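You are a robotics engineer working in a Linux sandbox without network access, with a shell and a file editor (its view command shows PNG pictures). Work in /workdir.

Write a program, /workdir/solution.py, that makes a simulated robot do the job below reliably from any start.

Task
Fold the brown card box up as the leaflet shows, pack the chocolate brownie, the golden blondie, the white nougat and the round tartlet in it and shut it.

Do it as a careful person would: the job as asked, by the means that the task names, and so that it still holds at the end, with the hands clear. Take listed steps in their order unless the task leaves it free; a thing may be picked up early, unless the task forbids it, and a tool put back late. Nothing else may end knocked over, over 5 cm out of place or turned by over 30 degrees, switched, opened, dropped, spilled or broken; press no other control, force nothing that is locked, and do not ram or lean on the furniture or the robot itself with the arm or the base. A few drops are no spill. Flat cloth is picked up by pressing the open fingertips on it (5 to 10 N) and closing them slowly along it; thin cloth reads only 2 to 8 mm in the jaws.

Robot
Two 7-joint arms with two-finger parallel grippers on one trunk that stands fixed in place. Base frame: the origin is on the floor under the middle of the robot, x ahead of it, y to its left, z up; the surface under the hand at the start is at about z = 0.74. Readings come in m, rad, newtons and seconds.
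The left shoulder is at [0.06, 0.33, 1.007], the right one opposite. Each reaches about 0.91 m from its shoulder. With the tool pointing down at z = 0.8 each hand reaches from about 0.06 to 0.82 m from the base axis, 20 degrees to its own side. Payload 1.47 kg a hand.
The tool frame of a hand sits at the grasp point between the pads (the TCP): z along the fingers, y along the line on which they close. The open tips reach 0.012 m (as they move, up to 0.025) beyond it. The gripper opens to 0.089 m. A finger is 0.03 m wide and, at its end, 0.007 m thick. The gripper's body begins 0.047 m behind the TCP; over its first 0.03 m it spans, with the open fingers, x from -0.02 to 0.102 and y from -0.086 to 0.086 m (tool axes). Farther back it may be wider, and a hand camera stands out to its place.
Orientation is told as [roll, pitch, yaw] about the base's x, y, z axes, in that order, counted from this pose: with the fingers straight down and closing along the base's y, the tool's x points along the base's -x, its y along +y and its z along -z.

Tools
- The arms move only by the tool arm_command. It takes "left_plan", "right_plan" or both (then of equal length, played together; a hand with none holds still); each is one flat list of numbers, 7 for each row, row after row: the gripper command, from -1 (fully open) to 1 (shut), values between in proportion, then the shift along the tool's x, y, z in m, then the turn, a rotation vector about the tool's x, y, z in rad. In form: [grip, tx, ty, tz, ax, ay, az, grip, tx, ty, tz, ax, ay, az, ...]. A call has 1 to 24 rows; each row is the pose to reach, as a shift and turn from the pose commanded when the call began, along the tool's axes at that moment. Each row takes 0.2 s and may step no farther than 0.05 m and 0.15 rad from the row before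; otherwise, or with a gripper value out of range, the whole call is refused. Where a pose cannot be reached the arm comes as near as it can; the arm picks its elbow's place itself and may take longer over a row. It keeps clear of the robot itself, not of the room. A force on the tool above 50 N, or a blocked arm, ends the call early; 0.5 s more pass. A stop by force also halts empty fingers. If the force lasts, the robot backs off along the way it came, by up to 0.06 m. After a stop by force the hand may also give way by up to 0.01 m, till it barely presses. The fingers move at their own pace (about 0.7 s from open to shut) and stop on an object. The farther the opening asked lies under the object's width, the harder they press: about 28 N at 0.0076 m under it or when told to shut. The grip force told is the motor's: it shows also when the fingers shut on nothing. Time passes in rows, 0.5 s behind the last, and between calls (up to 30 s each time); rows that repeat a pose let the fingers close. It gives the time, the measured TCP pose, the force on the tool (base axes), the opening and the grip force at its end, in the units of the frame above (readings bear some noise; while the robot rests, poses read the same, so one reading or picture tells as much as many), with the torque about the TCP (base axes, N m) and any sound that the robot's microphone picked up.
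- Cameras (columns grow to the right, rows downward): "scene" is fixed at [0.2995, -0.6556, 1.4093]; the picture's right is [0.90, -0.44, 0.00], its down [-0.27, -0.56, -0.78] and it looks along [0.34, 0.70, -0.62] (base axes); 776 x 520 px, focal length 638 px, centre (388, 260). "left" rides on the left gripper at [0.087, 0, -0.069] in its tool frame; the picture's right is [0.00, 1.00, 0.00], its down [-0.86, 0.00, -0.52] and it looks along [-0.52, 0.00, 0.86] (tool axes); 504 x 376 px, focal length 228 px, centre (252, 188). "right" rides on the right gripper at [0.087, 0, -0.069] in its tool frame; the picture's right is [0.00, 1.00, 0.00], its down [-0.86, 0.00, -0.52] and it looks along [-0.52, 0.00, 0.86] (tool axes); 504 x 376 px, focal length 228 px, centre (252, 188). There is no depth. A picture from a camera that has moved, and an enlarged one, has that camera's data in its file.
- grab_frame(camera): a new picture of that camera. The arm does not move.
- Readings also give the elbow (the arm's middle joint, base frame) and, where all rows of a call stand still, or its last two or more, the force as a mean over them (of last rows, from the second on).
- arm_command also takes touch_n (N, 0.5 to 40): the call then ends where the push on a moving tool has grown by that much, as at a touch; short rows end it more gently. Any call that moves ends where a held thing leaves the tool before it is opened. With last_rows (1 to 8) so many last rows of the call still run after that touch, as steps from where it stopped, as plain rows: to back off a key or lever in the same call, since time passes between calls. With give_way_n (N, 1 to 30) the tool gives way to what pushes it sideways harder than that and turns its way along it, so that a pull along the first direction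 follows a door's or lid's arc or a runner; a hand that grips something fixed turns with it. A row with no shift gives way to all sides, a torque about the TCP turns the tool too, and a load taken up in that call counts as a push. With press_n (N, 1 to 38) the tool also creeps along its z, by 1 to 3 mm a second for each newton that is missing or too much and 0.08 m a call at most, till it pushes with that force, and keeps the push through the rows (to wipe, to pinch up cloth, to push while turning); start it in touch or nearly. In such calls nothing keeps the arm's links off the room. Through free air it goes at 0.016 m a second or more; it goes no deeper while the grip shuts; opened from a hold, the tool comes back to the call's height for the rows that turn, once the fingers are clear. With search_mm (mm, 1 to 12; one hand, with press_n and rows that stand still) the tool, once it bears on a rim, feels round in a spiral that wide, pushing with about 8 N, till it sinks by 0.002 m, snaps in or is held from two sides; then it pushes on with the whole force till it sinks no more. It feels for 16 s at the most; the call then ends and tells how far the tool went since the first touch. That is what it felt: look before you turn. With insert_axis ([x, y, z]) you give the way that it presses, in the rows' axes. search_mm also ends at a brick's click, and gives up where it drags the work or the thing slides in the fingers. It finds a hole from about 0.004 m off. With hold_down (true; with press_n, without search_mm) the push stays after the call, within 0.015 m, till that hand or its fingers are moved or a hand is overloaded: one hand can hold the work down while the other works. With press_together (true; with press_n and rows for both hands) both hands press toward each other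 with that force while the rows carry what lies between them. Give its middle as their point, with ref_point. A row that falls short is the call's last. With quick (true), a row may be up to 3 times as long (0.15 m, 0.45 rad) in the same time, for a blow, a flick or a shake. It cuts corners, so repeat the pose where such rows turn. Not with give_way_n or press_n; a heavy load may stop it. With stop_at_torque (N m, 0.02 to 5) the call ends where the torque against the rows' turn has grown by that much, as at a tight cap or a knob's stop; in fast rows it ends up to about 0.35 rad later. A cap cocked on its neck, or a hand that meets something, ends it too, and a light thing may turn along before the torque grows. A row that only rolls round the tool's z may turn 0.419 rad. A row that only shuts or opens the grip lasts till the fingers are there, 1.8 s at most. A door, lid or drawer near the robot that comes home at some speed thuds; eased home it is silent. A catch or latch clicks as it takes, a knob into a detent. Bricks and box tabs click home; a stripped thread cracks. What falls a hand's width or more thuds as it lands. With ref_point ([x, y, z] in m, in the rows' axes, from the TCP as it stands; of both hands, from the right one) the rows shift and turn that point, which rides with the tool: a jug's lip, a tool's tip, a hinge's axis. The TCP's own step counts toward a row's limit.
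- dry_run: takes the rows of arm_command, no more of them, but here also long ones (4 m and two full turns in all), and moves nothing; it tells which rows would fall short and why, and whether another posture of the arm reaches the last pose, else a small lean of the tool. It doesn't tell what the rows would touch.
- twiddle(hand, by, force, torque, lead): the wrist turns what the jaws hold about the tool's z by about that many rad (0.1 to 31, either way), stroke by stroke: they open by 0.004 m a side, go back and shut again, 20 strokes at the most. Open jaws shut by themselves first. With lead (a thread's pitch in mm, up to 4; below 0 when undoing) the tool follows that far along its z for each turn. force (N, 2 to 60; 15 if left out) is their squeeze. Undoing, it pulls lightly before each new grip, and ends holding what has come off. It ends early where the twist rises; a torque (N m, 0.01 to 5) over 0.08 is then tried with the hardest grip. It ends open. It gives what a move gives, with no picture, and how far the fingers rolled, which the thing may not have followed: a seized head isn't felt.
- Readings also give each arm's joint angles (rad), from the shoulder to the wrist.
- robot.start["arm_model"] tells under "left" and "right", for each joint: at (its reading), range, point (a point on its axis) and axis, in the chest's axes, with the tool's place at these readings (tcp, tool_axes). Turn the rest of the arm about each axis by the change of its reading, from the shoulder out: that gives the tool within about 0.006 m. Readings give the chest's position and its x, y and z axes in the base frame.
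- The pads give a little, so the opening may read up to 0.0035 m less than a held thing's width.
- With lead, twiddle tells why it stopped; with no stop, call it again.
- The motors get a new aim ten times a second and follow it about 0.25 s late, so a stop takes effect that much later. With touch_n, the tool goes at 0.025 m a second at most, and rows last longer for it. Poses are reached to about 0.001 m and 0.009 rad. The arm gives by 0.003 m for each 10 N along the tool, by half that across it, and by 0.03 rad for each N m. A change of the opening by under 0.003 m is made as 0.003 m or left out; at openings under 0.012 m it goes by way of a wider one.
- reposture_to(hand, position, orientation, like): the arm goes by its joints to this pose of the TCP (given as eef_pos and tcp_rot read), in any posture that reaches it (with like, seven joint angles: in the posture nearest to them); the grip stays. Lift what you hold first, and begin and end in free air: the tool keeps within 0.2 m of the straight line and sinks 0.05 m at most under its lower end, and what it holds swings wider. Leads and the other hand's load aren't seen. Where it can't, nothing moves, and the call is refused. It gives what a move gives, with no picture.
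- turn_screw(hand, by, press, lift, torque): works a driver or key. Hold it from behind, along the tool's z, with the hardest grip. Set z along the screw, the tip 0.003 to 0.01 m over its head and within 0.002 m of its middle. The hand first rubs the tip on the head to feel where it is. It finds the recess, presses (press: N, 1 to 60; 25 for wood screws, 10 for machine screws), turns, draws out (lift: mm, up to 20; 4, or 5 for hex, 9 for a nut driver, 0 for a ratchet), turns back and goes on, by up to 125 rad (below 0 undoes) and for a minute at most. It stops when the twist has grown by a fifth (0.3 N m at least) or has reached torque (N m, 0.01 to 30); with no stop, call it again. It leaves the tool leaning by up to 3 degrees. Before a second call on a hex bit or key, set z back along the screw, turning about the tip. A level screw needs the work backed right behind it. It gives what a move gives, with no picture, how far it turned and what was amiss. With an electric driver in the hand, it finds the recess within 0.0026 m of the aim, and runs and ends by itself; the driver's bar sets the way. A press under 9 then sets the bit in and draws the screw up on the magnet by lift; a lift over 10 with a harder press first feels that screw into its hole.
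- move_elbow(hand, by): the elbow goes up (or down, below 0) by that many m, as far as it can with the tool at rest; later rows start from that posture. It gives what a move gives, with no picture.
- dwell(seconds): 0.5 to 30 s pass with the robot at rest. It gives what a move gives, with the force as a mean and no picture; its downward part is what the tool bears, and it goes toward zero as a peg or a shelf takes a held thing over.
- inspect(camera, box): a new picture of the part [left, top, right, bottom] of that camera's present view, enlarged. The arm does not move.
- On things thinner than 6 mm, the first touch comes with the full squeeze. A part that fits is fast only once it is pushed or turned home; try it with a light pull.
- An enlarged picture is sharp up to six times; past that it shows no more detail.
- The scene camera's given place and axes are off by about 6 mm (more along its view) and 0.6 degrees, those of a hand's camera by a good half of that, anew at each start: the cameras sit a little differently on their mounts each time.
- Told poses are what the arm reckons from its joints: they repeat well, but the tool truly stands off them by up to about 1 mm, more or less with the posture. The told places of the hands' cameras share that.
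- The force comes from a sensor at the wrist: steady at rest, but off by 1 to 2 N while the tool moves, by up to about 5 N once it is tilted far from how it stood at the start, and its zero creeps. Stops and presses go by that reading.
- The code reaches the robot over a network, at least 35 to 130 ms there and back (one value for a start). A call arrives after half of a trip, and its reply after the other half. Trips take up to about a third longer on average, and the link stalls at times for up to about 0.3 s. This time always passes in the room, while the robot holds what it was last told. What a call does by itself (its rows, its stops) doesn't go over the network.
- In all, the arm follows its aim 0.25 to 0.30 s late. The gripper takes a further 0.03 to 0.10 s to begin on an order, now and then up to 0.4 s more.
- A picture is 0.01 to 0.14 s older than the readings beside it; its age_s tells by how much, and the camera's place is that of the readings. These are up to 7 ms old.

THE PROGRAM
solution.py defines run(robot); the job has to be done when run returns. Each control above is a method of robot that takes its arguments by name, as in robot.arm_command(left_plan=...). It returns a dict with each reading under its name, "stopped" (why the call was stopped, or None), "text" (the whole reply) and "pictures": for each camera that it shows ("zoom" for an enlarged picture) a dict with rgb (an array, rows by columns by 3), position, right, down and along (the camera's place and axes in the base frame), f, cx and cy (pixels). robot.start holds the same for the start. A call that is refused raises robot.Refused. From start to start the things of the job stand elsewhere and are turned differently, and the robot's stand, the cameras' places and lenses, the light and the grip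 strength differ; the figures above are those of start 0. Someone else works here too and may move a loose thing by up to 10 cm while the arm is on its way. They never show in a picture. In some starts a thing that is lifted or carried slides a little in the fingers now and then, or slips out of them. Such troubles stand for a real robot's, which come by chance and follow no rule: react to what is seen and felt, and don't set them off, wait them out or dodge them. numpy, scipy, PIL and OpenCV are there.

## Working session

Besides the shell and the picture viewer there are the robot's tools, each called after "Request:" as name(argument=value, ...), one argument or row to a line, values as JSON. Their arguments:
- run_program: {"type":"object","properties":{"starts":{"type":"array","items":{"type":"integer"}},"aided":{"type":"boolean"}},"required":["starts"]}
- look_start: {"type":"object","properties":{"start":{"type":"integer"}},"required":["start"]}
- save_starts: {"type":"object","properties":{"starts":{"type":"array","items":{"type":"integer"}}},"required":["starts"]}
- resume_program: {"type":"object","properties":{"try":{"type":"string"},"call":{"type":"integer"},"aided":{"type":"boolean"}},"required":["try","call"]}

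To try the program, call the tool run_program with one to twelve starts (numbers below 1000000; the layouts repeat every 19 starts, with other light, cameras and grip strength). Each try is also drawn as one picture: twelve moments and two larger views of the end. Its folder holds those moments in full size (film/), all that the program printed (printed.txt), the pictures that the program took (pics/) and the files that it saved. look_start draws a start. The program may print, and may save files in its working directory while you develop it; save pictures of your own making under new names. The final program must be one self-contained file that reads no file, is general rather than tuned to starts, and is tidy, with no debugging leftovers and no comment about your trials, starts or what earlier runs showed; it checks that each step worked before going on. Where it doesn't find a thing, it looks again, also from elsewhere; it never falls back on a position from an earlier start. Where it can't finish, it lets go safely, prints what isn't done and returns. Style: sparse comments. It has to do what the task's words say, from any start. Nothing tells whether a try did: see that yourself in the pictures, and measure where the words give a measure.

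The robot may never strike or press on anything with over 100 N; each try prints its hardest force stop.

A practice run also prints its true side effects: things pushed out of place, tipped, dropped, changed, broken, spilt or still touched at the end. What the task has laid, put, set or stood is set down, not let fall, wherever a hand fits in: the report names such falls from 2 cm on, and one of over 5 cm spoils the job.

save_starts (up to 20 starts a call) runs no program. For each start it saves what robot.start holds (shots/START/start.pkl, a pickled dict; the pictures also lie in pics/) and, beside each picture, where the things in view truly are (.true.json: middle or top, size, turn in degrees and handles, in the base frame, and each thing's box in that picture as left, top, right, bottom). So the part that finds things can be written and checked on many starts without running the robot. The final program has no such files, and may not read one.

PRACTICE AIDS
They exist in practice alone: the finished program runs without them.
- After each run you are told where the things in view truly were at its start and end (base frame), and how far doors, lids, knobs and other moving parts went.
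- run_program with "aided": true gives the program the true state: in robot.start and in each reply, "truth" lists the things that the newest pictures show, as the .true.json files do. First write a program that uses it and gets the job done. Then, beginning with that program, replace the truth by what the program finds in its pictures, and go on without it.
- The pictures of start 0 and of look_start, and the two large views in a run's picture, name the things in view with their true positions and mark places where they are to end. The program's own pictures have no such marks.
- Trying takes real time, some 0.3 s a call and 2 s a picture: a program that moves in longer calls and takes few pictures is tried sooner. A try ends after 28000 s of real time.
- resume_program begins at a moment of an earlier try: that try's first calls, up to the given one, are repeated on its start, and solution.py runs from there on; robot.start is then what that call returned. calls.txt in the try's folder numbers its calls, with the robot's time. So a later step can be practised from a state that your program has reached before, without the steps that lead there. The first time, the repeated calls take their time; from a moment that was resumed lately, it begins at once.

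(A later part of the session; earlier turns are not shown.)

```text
truly, at the end (base frame, m): brown card box inside top [0.477, -0.164, 0.743], turned -104.0 degrees; square board middle [0.481, 0.147, 0.745], turned -112.0 degrees; brown card box right side middle [0.454, -0.248, 0.764], turned to 89.6 degrees (shut 90.0, open 0.0); brown card box right lid wing middle [0.458, -0.245, 0.766], turned to 87.6 degrees (shut 90.0, open 0.0); brown card box right back ear middle [0.529, -0.241, 0.764], turned to 93.9 degrees (shut 90.0, open 0.0); brown card box right front ear middle [0.39, -0.202, 0.764], turned to 89.6 degrees (shut 90.0, open 0.0); brown card box left side middle [0.497, -0.08, 0.764], turned to 89.6 degrees (shut 90.0, open 0.0); brown card box lid middle [0.48, -0.165, 0.783], turned to 92.6 degrees (shut 90.0, open 0.0); brown card box left lid wing middle [0.498, -0.085, 0.766], turned to 87.6 degrees (shut 90.0, open 0.0); brown card box wall top middle [0.404, -0.146, 0.787], turned to 85.5 degrees (shut 90.0, open 0.0); brown card box back wall middle [0.549, -0.183, 0.764], turned to 90.1 degrees (shut 90.0, open 0.0); brown card box inner wall middle [0.408, -0.147, 0.765], turned to 93.6 degrees (shut 90.0, open 0.0); brown card box lid flap middle [0.411, -0.148, 0.762], turned to 87.7 degrees (shut 90.0, open 0.0); brown card box front wall middle [0.401, -0.145, 0.764], turned to 89.4 degrees (shut 90.0, open 0.0)
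truly, parts that move: brown card box right side turns from 90 (shut) to 0 (open) degrees: 0 at the start, 0 to 141.2 on the way, 89.6 at the end; brown card box front wall turns from 90 (shut) to 0 (open) degrees: -0 at the start, -0.1 to 92.2 on the way, 89.4 at the end; brown card box back wall turns from 90 (shut) to 0 (open) degrees: -0 at the start, -2.1 to 90.7 on the way, 90.1 at the end; brown card box wall top turns from 90 (shut) to 0 (open) degrees: -0 at the start, -0 to 89.9 on the way, 85.5 at the end; brown card box right front ear turns from 90 (shut) to 0 (open) degrees: -0 at the start, -14.2 to 148.9 on the way, 89.6 at the end; brown card box left side turns from 90 (shut) to 0 (open) degrees: 0 at the start, 0 to 140 on the way, 89.6 at the end; brown card box right back ear turns from 90 (shut) to 0 (open) degrees: 0 at the start, -14.2 to 160.6 on the way, 93.9 at the end; brown card box inner wall turns from 90 (shut) to 0 (open) degrees: 0 at the start, 0 to 124.5 on the way, 93.6 at the end
The box is folded, packed and shut.

start 109: the program ran to its end; ended at 690 s after 393 calls; force stops 0; side effects: none; picture: runs/074_start109/film.png
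truly, at the start (base frame, m): brown card box middle [0.544, -0.246, 0.741], turned -114.0 degrees; chocolate brownie middle [0.568, 0.078, 0.76], turned 75.0 degrees; brown card box inside top [0.546, -0.247, 0.743], turned -114.0 degrees; golden blondie middle [0.597, 0.164, 0.76], turned 65.0 degrees; white nougat middle [0.483, 0.107, 0.76], turned 68.0 degrees; round tartlet middle [0.511, 0.193, 0.76], turned 71.0 degrees; square board middle [0.54, 0.136, 0.745], turned 71.0 degrees; brown card box wall top middle [0.43, -0.196, 0.741], turned to -0.0 degrees (shut 90.0, open 0.0); brown card box inner wall middle [0.407, -0.185, 0.741], turned to 0.0 degrees (shut 90.0, open 0.0); brown card box front wall middle [0.454, -0.206, 0.741], turned to -0.0 degrees (shut 90.0, open 0.0); brown card box left front ear middle [0.496, -0.106, 0.741], turned to -0.0 degrees (shut 90.0, open 0.0); brown card box right front ear middle [0.407, -0.305, 0.741], turned to -0.0 degrees (shut 90.0, open 0.0); brown card box left side middle [0.589, -0.147, 0.741], turned to 0.0 degrees (shut 90.0, open 0.0); brown card box right side middle [0.5, -0.346, 0.741], turned to 0.0 degrees (shut 90.0, open 0.0); brown card box back wall middle [0.635, -0.287, 0.741], turned to -0.0 degrees (shut 90.0, open 0.0); brown card box left back ear middle [0.679, -0.187, 0.741], turned to 0.0 degrees (shut 90.0, open 0.0)
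truly, at the end (base frame, m): brown card box inside top [0.473, -0.166, 0.743], turned -104.0 degrees; square board middle [0.54, 0.136, 0.745], turned 71.0 degrees; brown card box right side middle [0.45, -0.249, 0.764], turned to 89.7 degrees (shut 90.0, open 0.0); brown card box right lid wing middle [0.453, -0.246, 0.766], turned to 87.6 degrees (shut 90.0, open 0.0); brown card box right back ear middle [0.525, -0.242, 0.764], turned to 95.5 degrees (shut 90.0, open 0.0); brown card box right front ear middle [0.386, -0.203, 0.764], turned to 89.6 degrees (shut 90.0, open 0.0); brown card box lid middle [0.476, -0.166, 0.783], turned to 92.3 degrees (shut 90.0, open 0.0); brown card box left side middle [0.493, -0.081, 0.764], turned to 89.6 degrees (shut 90.0, open 0.0); brown card box left lid wing middle [0.494, -0.086, 0.766], turned to 87.6 degrees (shut 90.0, open 0.0); brown card box wall top middle [0.4, -0.147, 0.787], turned to 89.5 degrees (shut 90.0, open 0.0); brown card box back wall middle [0.545, -0.184, 0.764], turned to 90.4 degrees (shut 90.0, open 0.0); brown card box inner wall middle [0.404, -0.148, 0.764], turned to 89.6 degrees (shut 90.0, open 0.0); brown card box lid flap middle [0.407, -0.149, 0.762], turned to 88.0 degrees (shut 90.0, open 0.0); brown card box front wall middle [0.397, -0.146, 0.764], turned to 89.3 degrees (shut 90.0, open 0.0)
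truly, parts that move: brown card box wall top turns from 90 (shut) to 0 (open) degrees: -0 at the start, -0 to 93.8 on the way, 89.5 at the end; brown card box inner wall turns from 90 (shut) to 0 (open) degrees: 0 at the start, 0 to 123.5 on the way, 89.6 at the end; brown card box front wall turns from 90 (shut) to 0 (open) degrees: -0 at the start, -0.1 to 91.4 on the way, 89.3 at the end; brown card box left front ear turns from 90 (shut) to 0 (open) degrees: -0 at the start, -9.2 to 148.2 on the way, 89.6 at the end; brown card box right front ear turns from 90 (shut) to 0 (open) degrees: -0 at the start, -16.2 to 148.6 on the way, 89.6 at the end; brown card box left side turns from 90 (shut) to 0 (open) degrees: 0 at the start, 0 to 138.8 on the way, 89.6 at the end; brown card box right side turns from 90 (shut) to 0 (open) degrees: 0 at the start, 0 to 141.8 on the way, 89.7 at the end; brown card box back wall turns from 90 (shut) to 0 (open) degrees: -0 at the start, -2.1 to 90.8 on the way, 90.4 at the end
The box is folded, packed and shut.

start 110: the program ran to its end; ended at 745 s after 434 calls; force stops 0; side effects: none; picture: runs/074_start110/film.png
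truly, at the start (base frame, m): brown card box middle [0.529, -0.219, 0.741], turned -150.0 degrees; chocolate brownie middle [0.577, 0.079, 0.76], turned 67.0 degrees; brown card box inside top [0.53, -0.22, 0.743], turned -150.0 degrees; golden blondie middle [0.618, 0.159, 0.76], turned 57.0 degrees; white nougat middle [0.497, 0.119, 0.76], turned 60.0 degrees; round tartlet middle [0.537, 0.2, 0.76], turned 63.0 degrees; brown card box back wall middle [0.579, -0.305, 0.741], turned to -0.0 degrees (shut 90.0, open 0.0); brown card box left back ear middle [0.673, -0.249, 0.741], turned to 0.0 degrees (shut 90.0, open 0.0); brown card box left side middle [0.624, -0.164, 0.741], turned to 0.0 degrees (shut 90.0, open 0.0); brown card box right back ear middle [0.485, -0.359, 0.741], turned to 0.0 degrees (shut 90.0, open 0.0); brown card box right side middle [0.435, -0.274, 0.741], turned to 0.0 degrees (shut 90.0, open 0.0); brown card box lid middle [0.626, -0.386, 0.741], turned to 0.0 degrees (shut 90.0, open 0.0); brown card box front wall middle [0.479, -0.133, 0.741], turned to -0.0 degrees (shut 90.0, open 0.0); brown card box left lid wing middle [0.713, -0.339, 0.741], turned to 0.0 degrees (shut 90.0, open 0.0); brown card box right lid wing middle [0.542, -0.438, 0.741], turned to 0.0 degrees (shut 90.0, open 0.0); brown card box wall top middle [0.466, -0.111, 0.741], turned to -0.0 degrees (shut 90.0, open 0.0)
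truly, at the end (base frame, m): brown card box middle [0.472, -0.165, 0.741], turned -105.0 degrees; brown card box inside top [0.474, -0.165, 0.743], turned -105.0 degrees; square board middle [0.557, 0.139, 0.745], turned 63.0 degrees; brown card box right side middle [0.45, -0.248, 0.764], turned to 89.7 degrees (shut 90.0, open 0.0); brown card box right lid wing middle [0.454, -0.245, 0.766], turned to 87.6 degrees (shut 90.0, open 0.0); brown card box right back ear middle [0.525, -0.242, 0.764], turned to 94.9 degrees (shut 90.0, open 0.0); brown card box right front ear middle [0.387, -0.202, 0.764], turned to 89.6 degrees (shut 90.0, open 0.0); brown card box lid middle [0.478, -0.166, 0.783], turned to 93.0 degrees (shut 90.0, open 0.0); brown card box left side middle [0.495, -0.081, 0.764], turned to 89.7 degrees (shut 90.0, open 0.0); brown card box left lid wing middle [0.497, -0.085, 0.766], turned to 87.6 degrees (shut 90.0, open 0.0); brown card box wall top middle [0.401, -0.146, 0.787], turned to 89.5 degrees (shut 90.0, open 0.0); brown card box back wall middle [0.547, -0.184, 0.764], turned to 89.7 degrees (shut 90.0, open 0.0); brown card box inner wall middle [0.405, -0.147, 0.764], turned to 89.5 degrees (shut 90.0, open 0.0); brown card box lid flap middle [0.409, -0.148, 0.762], turned to 87.2 degrees (shut 90.0, open 0.0); brown card box front wall middle [0.398, -0.145, 0.764], turned to 89.3 degrees (shut 90.0, open 0.0)
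truly, parts that move: brown card box back wall turns from 90 (shut) to 0 (open) degrees: -0 at the start, -2.1 to 90.7 on the way, 89.7 at the end; brown card box left back ear turns from 90 (shut) to 0 (open) degrees: 0 at the start, -8.2 to 161.5 on the way, 94.5 at the end; brown card box left side turns from 90 (shut) to 0 (open) degrees: 0 at the start, 0 to 138.4 on the way, 89.7 at the end; brown card box right back ear turns from 90 (shut) to 0 (open) degrees: 0 at the start, -14.8 to 163.5 on the way, 94.9 at the end; brown card box right side turns from 90 (shut) to 0 (open) degrees: 0 at the start, 0 to 141.5 on the way, 89.7 at the end; brown card box lid turns from 90 (shut) to 0 (open) degrees: 0 at the start, -1.3 to 93 on the way, 93 at the end; brown card box front wall turns from 90 (shut) to 0 (open) degrees: -0 at the start, -0.1 to 93 on the way, 89.3 at the end; brown card box left lid wing turns from 90 (shut) to 0 (open) degrees: 0 at the start, 0 to 94.7 on the way, 87.6 at the end
The box is folded, packed and shut.

start 111: the program ran to its end; ended at 756 s after 443 calls; force stops 0; side effects: none; picture: runs/074_start111/film.png
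truly, at the start (base frame, m): brown card box middle [0.436, -0.208, 0.741], turned -167.0 degrees; chocolate brownie middle [0.523, 0.054, 0.76], turned 86.0 degrees; brown card box inside top [0.437, -0.21, 0.743], turned -167.0 degrees; golden blondie middle [0.536, 0.143, 0.76], turned 76.0 degrees; white nougat middle [0.434, 0.067, 0.76], turned 79.0 degrees; round tartlet middle [0.447, 0.156, 0.76], turned 82.0 degrees; brown card box right side middle [0.33, -0.234, 0.741], turned to 0.0 degrees (shut 90.0, open 0.0); brown card box front wall middle [0.413, -0.112, 0.741], turned to -0.0 degrees (shut 90.0, open 0.0); brown card box back wall middle [0.459, -0.305, 0.741], turned to -0.0 degrees (shut 90.0, open 0.0); brown card box wall top middle [0.407, -0.087, 0.741], turned to -0.0 degrees (shut 90.0, open 0.0); brown card box right back ear middle [0.353, -0.33, 0.741], turned to 0.0 degrees (shut 90.0, open 0.0); brown card box right front ear middle [0.307, -0.135, 0.741], turned to -0.0 degrees (shut 90.0, open 0.0); brown card box left side middle [0.543, -0.183, 0.741], turned to 0.0 degrees (shut 90.0, open 0.0); brown card box inner wall middle [0.401, -0.062, 0.741], turned to 0.0 degrees (shut 90.0, open 0.0); square board middle [0.485, 0.105, 0.745], turned 82.0 degrees; brown card box left back ear middle [0.565, -0.279, 0.741], turned to 0.0 degrees (shut 90.0, open 0.0)
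truly, at the end (base frame, m): brown card box inside top [0.468, -0.164, 0.743], turned -105.0 degrees; square board middle [0.485, 0.105, 0.745], turned 82.0 degrees; brown card box right side middle [0.444, -0.247, 0.764], turned to 89.6 degrees (shut 90.0, open 0.0); brown card box right lid wing middle [0.448, -0.244, 0.766], turned to 87.6 degrees (shut 90.0, open 0.0); brown card box right back ear middle [0.519, -0.241, 0.764], turned to 94.3 degrees (shut 90.0, open 0.0); brown card box right front ear middle [0.38, -0.201, 0.764], turned to 89.6 degrees (shut 90.0, open 0.0); brown card box left side middle [0.489, -0.08, 0.764], turned to 89.7 degrees (shut 90.0, open 0.0); brown card box lid middle [0.471, -0.165, 0.783], turned to 92.6 degrees (shut 90.0, open 0.0); brown card box left lid wing middle [0.491, -0.085, 0.766], turned to 87.6 degrees (shut 90.0, open 0.0); brown card box wall top middle [0.395, -0.145, 0.787], turned to 88.8 degrees (shut 90.0, open 0.0); brown card box back wall middle [0.54, -0.184, 0.764], turned to 90.0 degrees (shut 90.0, open 0.0); brown card box inner wall middle [0.399, -0.146, 0.765], turned to 90.3 degrees (shut 90.0, open 0.0); brown card box lid flap middle [0.403, -0.147, 0.762], turned to 87.6 degrees (shut 90.0, open 0.0); brown card box front wall middle [0.392, -0.144, 0.764], turned to 89.3 degrees (shut 90.0, open 0.0)
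truly, parts that move: brown card box right side turns from 90 (shut) to 0 (open) degrees: 0 at the start, 0 to 142.3 on the way, 89.6 at the end; brown card box front wall turns from 90 (shut) to 0 (open) degrees: -0 at the start, -0.1 to 91.2 on the way, 89.3 at the end; brown card box back wall turns from 90 (shut) to 0 (open) degrees: -0 at the start, -2.1 to 90.7 on the way, 90 at the end; brown card box wall top turns from 90 (shut) to 0 (open) degrees: -0 at the start, -0.1 to 93.1 on the way, 88.8 at the end; brown card box right back ear turns from 90 (shut) to 0 (open) degrees: 0 at the start, -17.5 to 161.3 on the way, 94.3 at the end; brown card box right front ear turns from 90 (shut) to 0 (open) degrees: -0 at the start, -17.5 to 147.9 on the way, 89.6 at the end; brown card box left side turns from 90 (shut) to 0 (open) degrees: 0 at the start, 0 to 138.2 on the way, 89.7 at the end; brown card box inner wall turns from 90 (shut) to 0 (open) degrees: 0 at the start, 0 to 124.5 on the way, 90.3 at the end
The box is folded, packed and shut.
```

View /workdir/runs/074_start107/film.png

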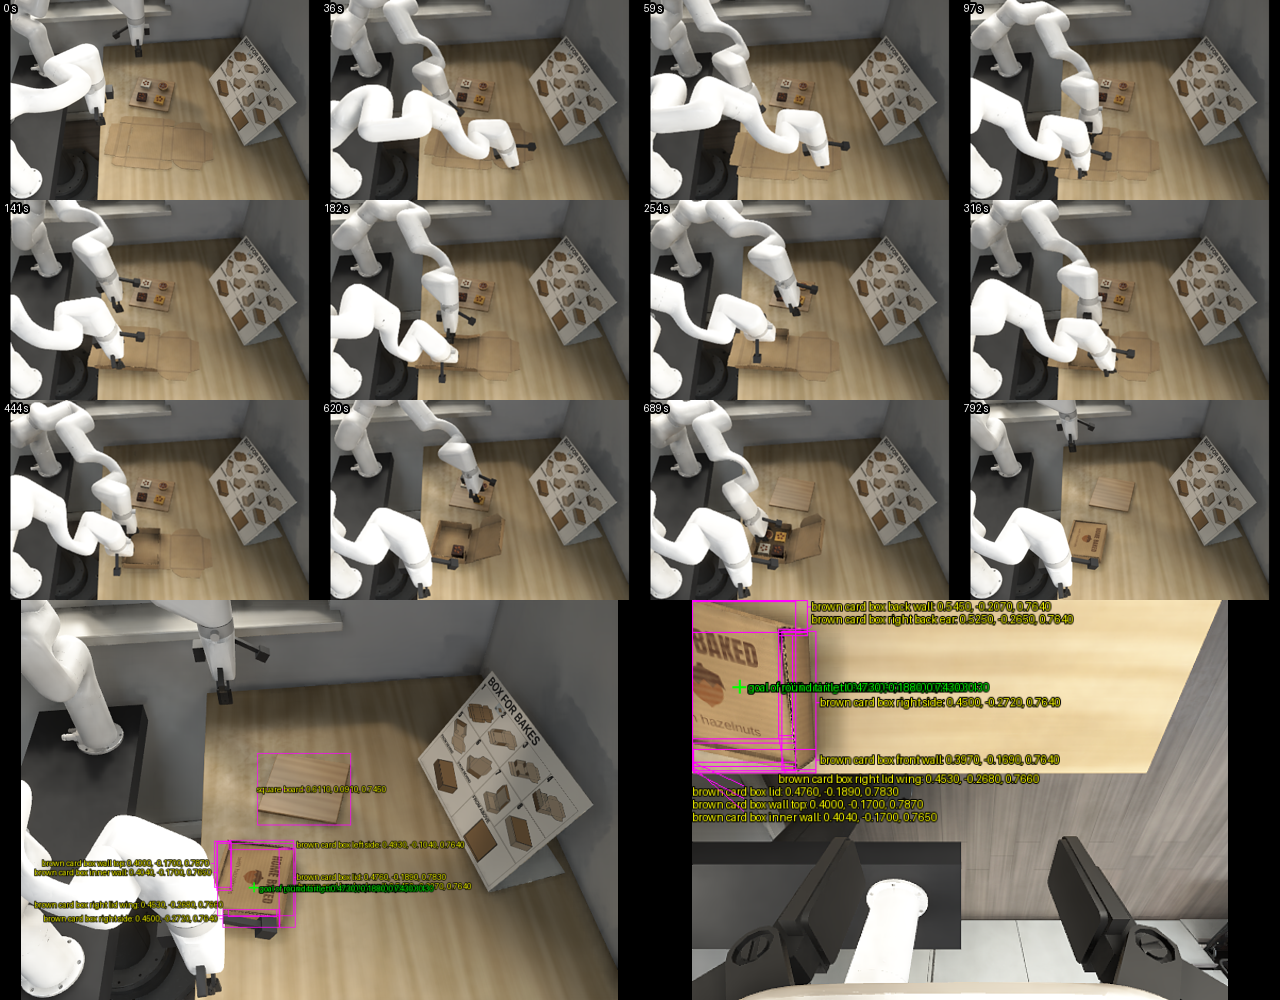

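```bash
cd /workdir; ls runs/074_start107 runs/074_start107/film; ls runs/074_start107/pics | grep png | tail -40; for s in 100 101 102 103 104 105 106 107 108 109 110 111; do echo "== $s"; cat runs/074_start$s/printed.txt | head; grep -c . runs/074_start$s/calls.txt; grep -i "thud\|left the tool\|crack" runs/074_start$s/calls.txt | head; done; sed -n 1,8p runs/074_start107/calls.txt | cut -c1-250
```

```text
runs/074_start107:
calls.txt
film
film.png
pics
printed.txt
solution.py

runs/074_start107/film:
00_0s.png
01_36s.png
02_59s.png
03_97s.png
04_141s.png
05_182s.png
06_254s.png
07_316s.png
08_444s.png
09_620s.png
10_689s.png
11_792s.png
251_right.png
310_left.png
311_right.png
312_zoom.png
313_zoom.png
318_left.png
364_left.png
365_zoom.png
367_left.png
372_left.png
382_left.png
383_zoom.png
385_left.png
391_left.png
401_left.png
402_zoom.png
404_left.png
410_left.png
421_left.png
422_zoom.png
424_left.png
429_left.png
440_left.png
441_zoom.png
445_left.png
446_right.png
447_zoom.png
448_zoom.png
450_left.png
451_right.png
469_left.png
470_right.png
471_zoom.png
472_zoom.png
474_left.png
475_right.png
490_left.png
491_right.png
492_zoom.png
493_zoom.png
== 100
The box is folded, packed and shut.
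460
== 101
The box is folded, packed and shut.
480
== 102
The box is folded, packed and shut.
451
== 103
The box is folded, packed and shut.
443
== 104
The box is folded, packed and shut.
448
== 105
The box is folded, packed and shut.
481
== 106
The box is folded, packed and shut.
396
== 107
The box is folded, packed and shut.
444
== 108
The box is folded, packed and shut.
425
== 109
The box is folded, packed and shut.
393
== 110
The box is folded, packed and shut.
434
== 111
The box is folded, packed and shut.
443
1 2.5 s reposture_to
2 6.1 s reposture_to
3 7.3 s arm_command
4 9.6 s reposture_to
5 11.0 s reposture_to
6 11.1 s grab_frame
7 11.2 s grab_frame
8 14.7 s arm_command
```

```bash
cd /workdir; sed -n 420,900p solution.py
```

```text
def grid(middle, half, step, z):
    x, y = (middle[i] + step * np.arange(-round(half / step), round(half / step) + 1) for i in (0, 1))
    return np.stack(np.meshgrid(x, y, [z], indexing='ij'), -1)[:, :, 0]


def blur(image, sigma):
    return cv2.GaussianBlur(image, (2 * math.ceil(2 * sigma) + 1,) * 2, sigma)


def search(view, folds, middle, half, yaws, step=0.003):
    """The place and turn, within `half` of `middle`, at which the most lines of the box show."""
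    n, pad, lines = 2 * round(half / step) + 1, round(0.29 / step), box_lines(folds)
    layers, images = {}, (blur(view.grey, 0.7), -blur(np.abs(view.grey - blur(view.grey, 1.2)), 0.7))
    for z, cut in {(line[2].round(3), line[6] == CUT) for line in lines}:
        flat = blur(view.sample(images[int(cut)], grid(middle, (n // 2 + pad) * step, step, TABLE + z)), 0.8)
        layers[z, cut] = [np.nan_to_num(cv2.Sobel(flat, -1, i, j)) for i, j in ((0, 1), (1, 0), (0, 2), (1, 1), (2, 0))]
    best = -np.inf, None
    for yaw in yaws:
        F = Frame((*middle[:2], TABLE), yaw)
        total, shown = np.zeros((n, n), 'f4'), {}
        for line in lines[unhidden(lines, folds, F.local(view.p))] if folds else lines:
            z, (a, b, _), look = line[2].round(3), F.R @ line[3:6], line[6]
            key = z, round(abs(line[3]), 1), look
            if key not in shown:
                x, y, xx, xy, yy = layers[z, look == CUT]
                ridge = (b * b - a * a) * (xx - yy) - 4 * a * b * xy if look > 0 else (abs(a * y - b * x) - abs(a * x + b * y)) / 4
                shown[key] = np.clip(ridge / (1.5 * abs(look)), -1, 1).astype('f4')
            i, j = np.round((F.R @ line[:3])[:2] / step).astype(int) + pad
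            total += shown[key][i:i + n, j:j + n]
        i, j = np.unravel_index(total.argmax(), total.shape)
        if total[i, j] > best[0]:
            best = total[i, j], Frame(F.o + step * vec(i - n // 2, j - n // 2, 0), yaw)
    return best[1]


def evidence(view, B, lines, folds, gate):
    """The strokes in view, the directions across them, and how well a line shows at each offset up to `gate`."""
    P, T = B.at(lines[:, :3]), lines[:, 3:6] @ B.R.T
    N = np.cross(T, P - view.p)
    N /= np.linalg.norm(N, axis=1)[:, None]
    k, flank = round(gate / FINE), 11
    u, v = FINE * np.arange(-k - flank - 4, k + flank + 5), np.linspace(-0.008, 0.008, 17)
    strips = view.sample(view.grey, P[:, None, None] + u[:, None, None] * N[:, None, None] + v[:, None] * T[:, None, None])
    profile = np.where(lines[:, 6:] == CUT, -np.abs(strips[..., 3:] - strips[..., :-3]).mean(2), strips.mean(2))
    smooth = np.lib.stride_tricks.sliding_window_view(profile, 9, 1) @ np.hanning(11)[1:-1] / 5
    at = lambda shift: smooth[:, flank + shift:flank + shift + 2 * k + 1]
    ridge = np.minimum((at(-flank) + at(flank)) / 2 - at(0), 4 * (np.minimum(at(-flank), at(flank)) - at(0)))
    strength = np.where(lines[:, 6:] > 0, ridge, np.abs(at(2) - at(-2))) / np.abs(lines[:, 6:])
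    seen, strength = np.isfinite(strength[:, k]) & unhidden(lines, folds, B.local(view.p)), np.nan_to_num(strength)
    peaks = np.tanh(np.maximum(strength, 0)) * (strength == maximum_filter1d(strength, 9))
    spread = np.exp(-0.5 * (np.subtract.outer(*[np.arange(2 * k + 1)] * 2) * FINE / 0.0012) ** 2)
    return lines[seen], N[seen], (peaks[seen, None] * spread).max(2)


def nudged(B, x):
    return Frame(B.o + (x[0], x[1], 0), B.yaw + 300 * x[2])


def refine(views, B, folds):
    """The frame near B that lays the box's lines on those of the pictures, and how well they fit both ways (1 at most)."""
    lines = box_lines(folds)
    for half in (0.01, 0.002):
        moves = np.stack(np.meshgrid(*[np.linspace(-half, half, 17)] * 3), -1).reshape(-1, 3)
        L, N, shown = map(np.concatenate, zip(*[evidence(view, B, lines, folds, 2 * half) for view in views]))
        effect = np.c_[N[:, :2], np.cross(B.at(L[:, :3]) - B.o, N)[:, 2] * math.radians(300)]
        offsets = np.round(moves @ effect.T / FINE).astype(int) + shown.shape[1] // 2
        fits = shown[np.arange(len(L)), np.clip(offsets, 0, shown.shape[1] - 1)]
        i = np.argmax(fits.sum(1) - np.sum((moves / 0.006) ** 2, 1))
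        B, across = nudged(B, moves[i]), np.abs(L[:, 3]) > 0.7
    return B, math.sqrt(math.prod(fits[i, group].sum() / max(8, group.sum()) for group in (across, ~across)))


def showing(views, B, folds, names):
    """How well the edges of the named panels show where these folds put them (1 at most)."""
    lines = np.array([line for name in names for line in edge_lines(folds, name)])
    shown = [evidence(view, B, lines, folds, 0.004)[2] for view in views]
    return sum(s[:, s.shape[1] // 2].sum() for s in shown) / max(len(lines), sum(map(len, shown)))


def gauge(views, B, name, angles, edges=None):
    """Note and give the fold at which a panel's edges show best; 0 if they show at none."""
    fit, angle = max((showing(views, B, {**B.folds, name: a}, edges or [name]), a) for a in angles)
    B.folds[name] = angle if fit > 0.3 else 0
    return B.folds[name]


def matches(view, B, lines):
    """The strokes that show in the picture, and their pixels."""
    L, N, shown = evidence(view, B, lines, {}, 0.004)
    offsets, clear = FINE * (shown.argmax(1) - shown.shape[1] // 2), shown.max(1) > 0.5
    return L[clear], view.pixel(B.at(L[:, :3]) + N * offsets[:, None])[clear]


def misses(view, B, lines, uv):
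    N = np.cross(lines[:, 3:6] @ B.R.T, view.ray(uv))
    return np.sum((B.at(lines[:, :3]) - view.p) * N, 1) / np.linalg.norm(N, axis=1)


def fit_mounts(views, B):
    """The blank's frame and how the cameras really sit, from (hand, view) pairs of the flat blank."""
    lines, found = box_lines({}), []
    for h, view in views:
        C, _ = refine([view], search(view, {}, B.o, 0.021, B.yaw + np.arange(-4, 5)), {})
        found.append((h, view, *matches(view, C, lines)))

    def mounts(x):
        return dict(zip(HANDS, x[3:].reshape(2, 6)))

    def off(x):
        for h, view, _, _ in found:
            view.remount(mounts(x)[h])
        return np.concatenate([misses(view, nudged(B, x), L, uv) for _, view, L, uv in found]
                              + [x[3:] * np.tile(np.repeat((0.15, 0.1), 3), 2)])

    x = least_squares(off, np.zeros(15)).x
    x = least_squares(off, x, loss='cauchy', f_scale=0.001).x
    off(x)
    return nudged(B, x), mounts(x), min(np.mean(np.abs(misses(view, nudged(B, x), L, uv)) < 0.0013) for _, view, L, uv in found)


BOARD, FLOOR, BAKE_TOP = TABLE + 0.01, TABLE + CARD, 0.015
# name: width, round or not, the mix of log colours that is about 1 higher on its top than around it
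BAKES = {'chocolate brownie': (0.048, False, (-0.8, -0.8, 0)),
         'golden blondie': (0.048, False, (1.5, 1.5, -3)),
         'white nougat': (0.048, False, (-1.3, 0, 2.1)),
         'round tartlet': (0.052, True, (0, -0.6, -0.6))}


def outline(is_round):
    """Points and outward normals on a square bake's edge, or on that of the tartlet's filling."""
    if is_round:
        N = np.array([toward(a) for a in range(0, 360, 18)])
        return 0.022 * N, N
    N = np.repeat([X, Y, -X, -Y], 5, 0)
    return 0.0237 * N + np.cross(Z, N) * np.tile(np.linspace(-0.018, 0.018, 5), 4)[:, None], N


def spot_bake(view, name, middle, half, foot=BOARD):
    """Where within `half` of `middle` a bake's outline fits best, and how well (1 at most)."""
    _, is_round, mix = BAKES[name]
    tone, (edge, normals), yaw = view.colour @ np.array(mix, 'f4'), outline(is_round), 0
    pixel = norm(view.p - (*middle[:2], foot)) / view.f
    for half, step, turn in ((half, 0.004, 15), (0.004, 0.001, 3), (0.001, 0.00033, 1)):
        places, gap, fits = grid(middle, half, step, foot).reshape(-1, 1, 3), max(0.75 * step, 1.2 * pixel, 0.001), []
        soft = blur(tone, max(0.5, 0.5 * gap / pixel))
        for a in [0] if is_round else yaw + turn * np.arange(-3, 4):
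            P, N = places + edge @ rot(Z, a).T, normals @ rot(Z, a).T
            P[..., 2] += BAKE_TOP * (is_round | (np.sum(N * (view.p - P), -1) < 0))
            score = np.tanh(2 * np.nan_to_num(view.sample(soft, P - N * gap) - view.sample(soft, P + N * gap))).mean(1)
            fits.append((score.max(), a, places[score.argmax(), 0]))
        score, yaw, middle = max(fits, key=lambda fit: fit[0])
    return Frame(middle, yaw), score


def unmoved(before, after, F):
    """Whether a bake's top shows in a second view where it did in the first."""
    top, area = (np.nan_to_num(view.sample(blur(view.grey, 1), grid(F.o, half, 0.001, F.o[2] + BAKE_TOP + 0.003)))
                 for view, half in ((before, 0.016), (after, 0.022)))
    return cv2.matchTemplate(area, top, cv2.TM_CCOEFF_NORMED).max() > 0.45


def free_depth(views):
    """The x of the table's near edge and of the leaflet's foot, where the wood's warm colour ends."""
    G = grid((0.6, -0.1), 0.384, 0.004, TABLE)
    warm = np.array([view.sample(blur(view.colour[..., 0] - view.colour[..., 2], 1), G) for view in views])
    steps = np.clip(warm[:, 4:84] - warm[:, :80], -0.15, 0.15)
    i = np.argmax(np.nansum(steps, (0, 2)) / (np.isfinite(steps).sum((0, 2)) + 20)) + 2
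    edge = G[i, 0, 0]
    pallor = np.fmin(*[np.nanmedian(shown[i + 3:i + 60]) - shown for shown in warm])
    far = G[((pallor > 0.17) & (G[..., 1] < 0.02) & (G[..., 0] > edge + 0.45)).sum(1) > 8, 0, 0]
    return edge, far.min() if len(far) else edge + 0.53


def floor_view(view, B):
    """The colours in the box on the level of a bake's top, in steps of 2 mm."""
    return view.sample(blur(view.colour, 1), B.at(grid((0, 0), 0.08, 0.002, CARD + BAKE_TOP)))


def landed(before, after):
    """Where in the box a bake has come to lie, from the change of hue between two floor views; None if nothing has."""
    change = np.nan_to_num(after - before - np.nanmedian(after - before, (0, 1))).std(2)
    cover = cv2.blur(np.clip(change / 0.1, 0, 1).astype('f4'), (23, 23), borderType=cv2.BORDER_CONSTANT)
    i, j = np.unravel_index(cover.argmax(), cover.shape)
    return 0.002 * vec(i - 40, j - 40, 0) if cover.max() > 0.5 else None


# Finding things

PARKED = {'left': (vec(0.44, 0.2, 1.0), upright(0), OPEN), 'right': (vec(0.42, -0.46, 1.0), upright(0), OPEN)}
PLACES = (0.034, 0.033), (-0.034, 0.033), (0.034, -0.027), (-0.034, -0.027)


class Box(Frame):
    """The base of the box, its folds and free places, the room around it and where the bakes were last seen."""

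    def __init__(self):
        super().__init__((0.55, -0.15, TABLE), -100)
        self.folds, self.bakes, self.free = {}, {}, list(PLACES)
        self.edge = self.far = self.side = self.floor = None


def apart(F, G):
    return norm(F.o - G.o) + 0.002 * abs(F.yaw - G.yaw)


def overview(g, **places):
    R = lean_to(-X, 30) @ upright(0)
    g.settle(**{h: (vec(*p, 1.1), R, OPEN) for h, p in places.items()})
    return [g.look(h) for h in places]


def find_box(g, B):
    """A faint sight of the box counts once it is seen at the same spot from another place."""
    faint = []
    for place in ((0.44, -0.2), (0.36, -0.3), (0.5, -0.1), (0.36, -0.1), (0.52, -0.25)):
        view, = overview(g, right=place)
        F, fit = refine([view], search(view, B.folds, (place[0] + 0.09, place[1] + 0.04), 0.3, np.arange(-280, 80, 2)), B.folds)
        if fit > 0.42 or any(apart(F, G) < 0.02 for G in faint):
            return B.put(F.o, F.yaw)
        faint += [F] * (fit > 0.22)
    raise Failed('the box is not to be seen')


def find_bake(g, B, name, view=None):
    for place in ((0.44, 0.2), (0.36, 0.3), (0.5, 0.1), (0.4, 0.0)):
        view = view or overview(g, left=place)[0]
        F, fit = spot_bake(view, name, (B.edge + 0.31, place[1]), 0.29)
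        if fit > 0.58:
            return F
        view = None
    raise Failed(f'the {name} is not to be seen')


def survey(g, B):
    for h, y in zip(HANDS, (0.25, -0.3)):
        g.reposture(h, (0.45, y, 1.0), upright(0))
    views = overview(g, left=(0.44, 0.2), right=(0.44, -0.2))
    B.edge, B.far = free_depth(views)
    B.bakes = {name: find_bake(g, B, name, views[0]) for name in BAKES}
    B.side = min(F.o[1] for F in B.bakes.values()) - 0.08
    find_box(g, B)


def above(B, hands=HANDS, camera=0, height=0.3):
    middle = B.at((0, -0.025 if 'lid' in B.folds else 0.02, 0))
    return {h: looking(middle + Y * y, camera, height, 10) for h, y in zip(hands, (0.12, -0.12))}


def calibrate(g, B):
    for _ in range(3):
        views = []
        for camera, height in ((55, 0.24), (-60, 0.22), (0, 0.3)):
            g.travel(**above(B, HANDS, camera, height))
            views += [(h, g.look(h)) for h in HANDS]
        F, mounts, fit = fit_mounts(views, B)
        if fit > 0.6:
            g.mount = mounts
            return B.put(F.o, F.yaw)
        g.settle(left=PARKED['left'])
        find_box(g, B)
    raise Failed('the views of the blank do not agree')


def locate(views, B):
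    """The best fit near the last place or anywhere around it; the walls leave the place along them open, so that is tried in steps."""
    guesses = B, search(views[0], B.folds, B.o, 0.12, B.yaw + np.arange(-40, 41, 2))
    fits = [refine(views, Frame(F.at(Y * y), F.yaw), B.folds) for F in guesses for y in np.linspace(-0.033, 0.033, 7)]
    return max(fits, key=lambda found: found[1] - min(0.12, 5 * apart(found[0], B)))


def view_box(g, B, hands=HANDS):
    """Look at the box from above and note where it is; gives the views."""
    for _ in range(4):
        g.settle(**above(B, hands))
        views = [g.look(h) for h in hands]
        views += [g.look(h, view.around(B.at(0.02 * Z))) for h, view in zip(hands, views)]
        F, fit = locate(views, B)
        if fit < 0.35:
            g.settle(left=PARKED['left'])
            find_box(g, B)
            g.settle(right=PARKED['right'])
            continue
        off = apart(F, B)
        B.put(F.o, F.yaw)
        if off < 0.04:
            return views
    raise Failed('the box cannot be made out from above')


def approach(g, B, poses, hands=HANDS):
    """Take the hands to their poses over the box, and after it if it has been moved meanwhile."""
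    for _ in range(3):
        g.travel(**poses())
        was, (F, fit) = Frame(B.o, B.yaw), refine([g.look(h) for h in hands], B, B.folds)
        if fit > 0.55 and apart(F, B) < 0.008:
            return
        view_box(g, B, hands)
        if apart(was, B) < 0.005:
            return g.travel(**poses())
        if 'front' not in B.folds:
            bring(g, B)
            view_box(g, B)
    raise Failed('the box does not stay in its place')


# Sliding the blank to where both hands can work on it

def work_place(B):
    """Lid away from the robot and clear of the board, with the far ear in the left arm's reach."""
    x, y = max(B.edge + 0.2, min(0.52, B.far - 0.32)), min(-0.13, B.side - 0.18)
    reach = math.sqrt(0.748 ** 2 - (y - 0.26) ** 2) - 0.08
    return Frame((min(x, max(reach, B.edge + 0.11)), y, TABLE), float(np.interp(x, (0.43, 0.52, 0.64), (-112, -100, -95))))


def way_to(B, goal, share):
    """Frames along a share of the way, shifted off the board and the leaflet."""
    out = [Frame(B.o, B.yaw)]
    for t in np.linspace(0, share, 9):
        F = pinned(MIDDLE, B.at(MIDDLE) * (1 - t) + goal.at(MIDDLE) * t, B.yaw + (goal.yaw - B.yaw) * t)
        over = F.at(OUTLINE).max(0) - (max(B.far, goal.o[0] + 0.32) - 0.01, B.side - 0.01, np.inf)
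        out.append(Frame(F.o - np.maximum(over, 0), F.yaw))
    return out


def pick_spots(B, frames):
    """Two small flat panels, far apart, that stay on the table and in reach."""
    spots = [hinge + way * PANELS[name][3] / 2 for name, (hinge, way, _, normal) in unfold(B.folds).items()
             if (name in ('inner', 'tuck') or name[0] in ('ear', 'wing')) and normal[2] > 0.99]
    best = -np.inf, None
    for a in spots:
        for b in spots:
            P, Q = (np.array([F.at(s)[:2] for F in frames]) for s in (a, b))
            far = np.array([np.linalg.norm(p - SHOULDER[h], axis=1) for h, p in zip(HANDS, (P, Q))])
            span, beside = norm(a - b), (P - Q)[:, 1].min()
            way = np.linalg.norm(np.diff([P, Q], axis=1), axis=2).sum(1).max()
            fits = 0.3 < far.min() and far.max() < 0.8 and np.r_[P, Q][:, 0].min() > B.edge + 0.025
            if fits and span > 0.19 and beside > 0.05 and way < 0.16:
                best = max(best, (min(span, 0.3) + min(beside, 0.2) - 2 * max(0, far.max() - 0.68), (a, b)), key=lambda c: c[0])
    return best[1]


def fingertip(h, p):
    """The pose that sets the edge of the shut fingers on p."""
    away = vec(*(p[:2] - SHOULDER[h]), 0)
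    R = lean_to(-away, np.interp(norm(away), (0.6, 0.8), (10, 27))) @ upright(heading(away))
    return p + R[:, 0] * HALF_FINGER - R[:, 2] * tip_reach(0), R, 0


def drag(g, B, goal):
    for share in (1, 0.8, 0.65, 0.5, 0.4, 0.3, 0.2, 0.12):
        frames = way_to(B, goal, share)
        spots = pick_spots(B, frames)
        if spots:
            break
    else:
        raise Failed('the blank is out of reach')
    at = lambda F, z: {h: fingertip(h, F.at(s) + Z * z) for h, s in zip(HANDS, spots)}
    g.travel(**at(B, 0.1))
    g.go({h: [pose] for h, pose in at(B, 0.012).items()}, step=0.025)
    zero = {h: g.force(h) for h in HANDS}
    g.go({h: [pose] for h, pose in at(B, 0.001).items()}, step=0.004)
    lead = {}
    for h, pose in at(B, 0).items():
        g.bear(h, -8 * Z, zero[h])
        lead[h] = g.cmd[h][0] - pose[0]
    for F, G in zip(frames, frames[1:]):
        start, end = at(F, 0), at(G, 0)
        n = math.ceil(max(norm(end[h][0] - start[h][0]) for h in HANDS) / 0.012)
        if n:
            ways = {}
            for h in HANDS:
                (p, _, _), (q, R, _) = start[h], end[h]
                lead[h] += g.give(h, Z * (g.force(h) - zero[h] - 8 * Z)) * 0.7
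                pull = g.give(h, 3 * (q - p) / max(norm(q - p), 0.01))
                turn = Rot.from_matrix(R @ g.cmd[h][1].T).as_rotvec()
                ways[h] = [(p + (q - p) * t + lead[h] + pull, Rot.from_rotvec(turn * t).as_matrix() @ g.cmd[h][1], 0) for t in shares(n)]
            g.go(ways)
            if max(norm((g.force(h) - zero[h])[:2]) for h in HANDS) > 14:
                break
    g.go({h: [(g.pose(h)[0] + Z * z, None, None) for z in (0.004, 0.1)] for h in HANDS})


def bring(g, B):
    goal = work_place(B)
    for _ in range(16):
        if abs(goal.yaw - B.yaw) < 5 and (np.abs(goal.o - B.o) < (0.011, 0.025, 1)).all():
            return
        drag(g, B, goal)
        g.settle(left=PARKED['left'])
        find_box(g, B)
    raise Failed('the blank does not slide to its place')


# Side walls and ears

HAND_OF = {-1: 'left', 1: 'right'}
UNSURE = 45


def hold(g, B, h, spot, R, force):
    g.move(h, B.pose((*spot, 0.010), R, 0), step=0.025)
    zero = g.force(h)
    g.move(h, B.pose((*spot, 0.002), R, 0), step=0.004)
    g.bear(h, B.R @ force, zero)


def let_go(g, h, height=0.1):
    p = g.pose(h)[0]
    g.move(h, (p + Z * 0.002, None, None), (vec(p[0], p[1], TABLE + height), None, None), step=0.015)


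def crease_in(g):
    """Card keeps more of a fold that is held for a while."""
    g.wait(6)


def holding(side):
    return (-side * 0.035, 0.0), lean_to(-side * X, 20) @ upright(90 + 90 * side)


class Crease:
    """A crease on the table and the hand that works on the panel beyond it."""

    def __init__(self, g, B, h, point, out, length, camera):
        self.g, self.B, self.h, self.point, self.out, self.length, self.camera = g, B, h, point, out, length, camera

    def pad(self, u, z, tilt, w=0.04):
        return self.B.pose(self.point + self.out * u + Z * z, lean_to(self.out, tilt) @ upright(self.camera), w, self.out)

    def face(self, a, r, tilt):
        return self.pad(r * cos(a) + CARD / 2 * sin(a), r * sin(a) + CARD / 2 * (1 - cos(a)), tilt)

    def ready(self, z):
        return self.pad(self.length + 0.008, z, 5, 0.07)

    def lift(self, top, push=18, spring=4.4):
        """Press a pad against the flat panel's edge and carry the edge up by friction."""
        g, h, L, out = self.g, self.h, self.length, self.B.R @ self.out
        for _ in range(3):
            g.move(h, self.ready(0.007), step=0.025)
            zero = g.force(h)
            g.move(h, self.ready(-0.001), step=0.004)
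            g.bear(h, -3 * Z, zero, 1.5)
            g.shift(h, -0.012 * out, step=0.004)
            first = -push * out - 3 * Z
            g.bear(h, first, zero, 1.5)
            (p, R, w), way = g.cmd[h], []
            for a in (0.5, 1, 2, *range(4, top + 1, 3)):
                force = -push * (cos(a) * out + sin(a) * Z) + spring * min(1, a / 12) * (cos(a) * Z - sin(a) * out)
                way.append((p + L * ((cos(a) - 1) * out + sin(a) * Z) + g.give(h, force - first), R, w))
            g.move(h, *way, step=0.02)
            carried = norm(g.force(h) - zero) > 6
            g.move(h, self.ready(L * sin(top)), step=0.01)
            if carried:
                break


def raise_side(g, B, side):
    h, other, (spot, R) = HAND_OF[side], HAND_OF[-side], holding(side)
    c = Crease(g, B, h, vec(side * HALF_X, 0, 0), side * X, WALL, 90)
    approach(g, B, lambda: {other: B.pose((*spot, 0.09), R, 0), h: c.ready(0.08)})
    hold(g, B, other, spot, R, (side * 6, 0, -32))
    if B.folds.get(('side', side), 0) < 14:
        c.lift(44)
    g.move(h, c.pad(WALL + 0.012, 0.005, 25))
    g.move(h, c.pad(0.03, 0.010, 25), c.face(60, 0.028, 25), step=0.006)
    g.move(h, *[c.face(a, 0.03, 20) for a in np.linspace(70, 152, 8)], step=0.008)
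    crease_in(g)
    g.move(h, *[c.face(a, 0.03, 20) for a in (110, 90, 70, 50)], c.pad(0.035, 0.075, 20, 0.05))
    let_go(g, other)
    B.folds['side', side] = UNSURE
    return gauge(view_box(g, B), B, ('side', side), range(14, 100, 2)) > 70


def fold_ear(g, B, side, end):
    """Push the ear in with the back of a finger, then wipe it round onto its wall."""
    h, tight, clear = HAND_OF[side], 0.03 if end < 0 else 0.019, 0.068 if end < 0 else 0.058
    up, inward = vec(side * cos(85), 0, sin(85)), vec(-side * sin(85), 0, cos(85))
    R = lean_to(-Y, 15 if end > 0 else 0) @ upright(90)
    hinge = vec(side * HALF_X, end * (EAR_Y + 0.002), CARD / 2)
```

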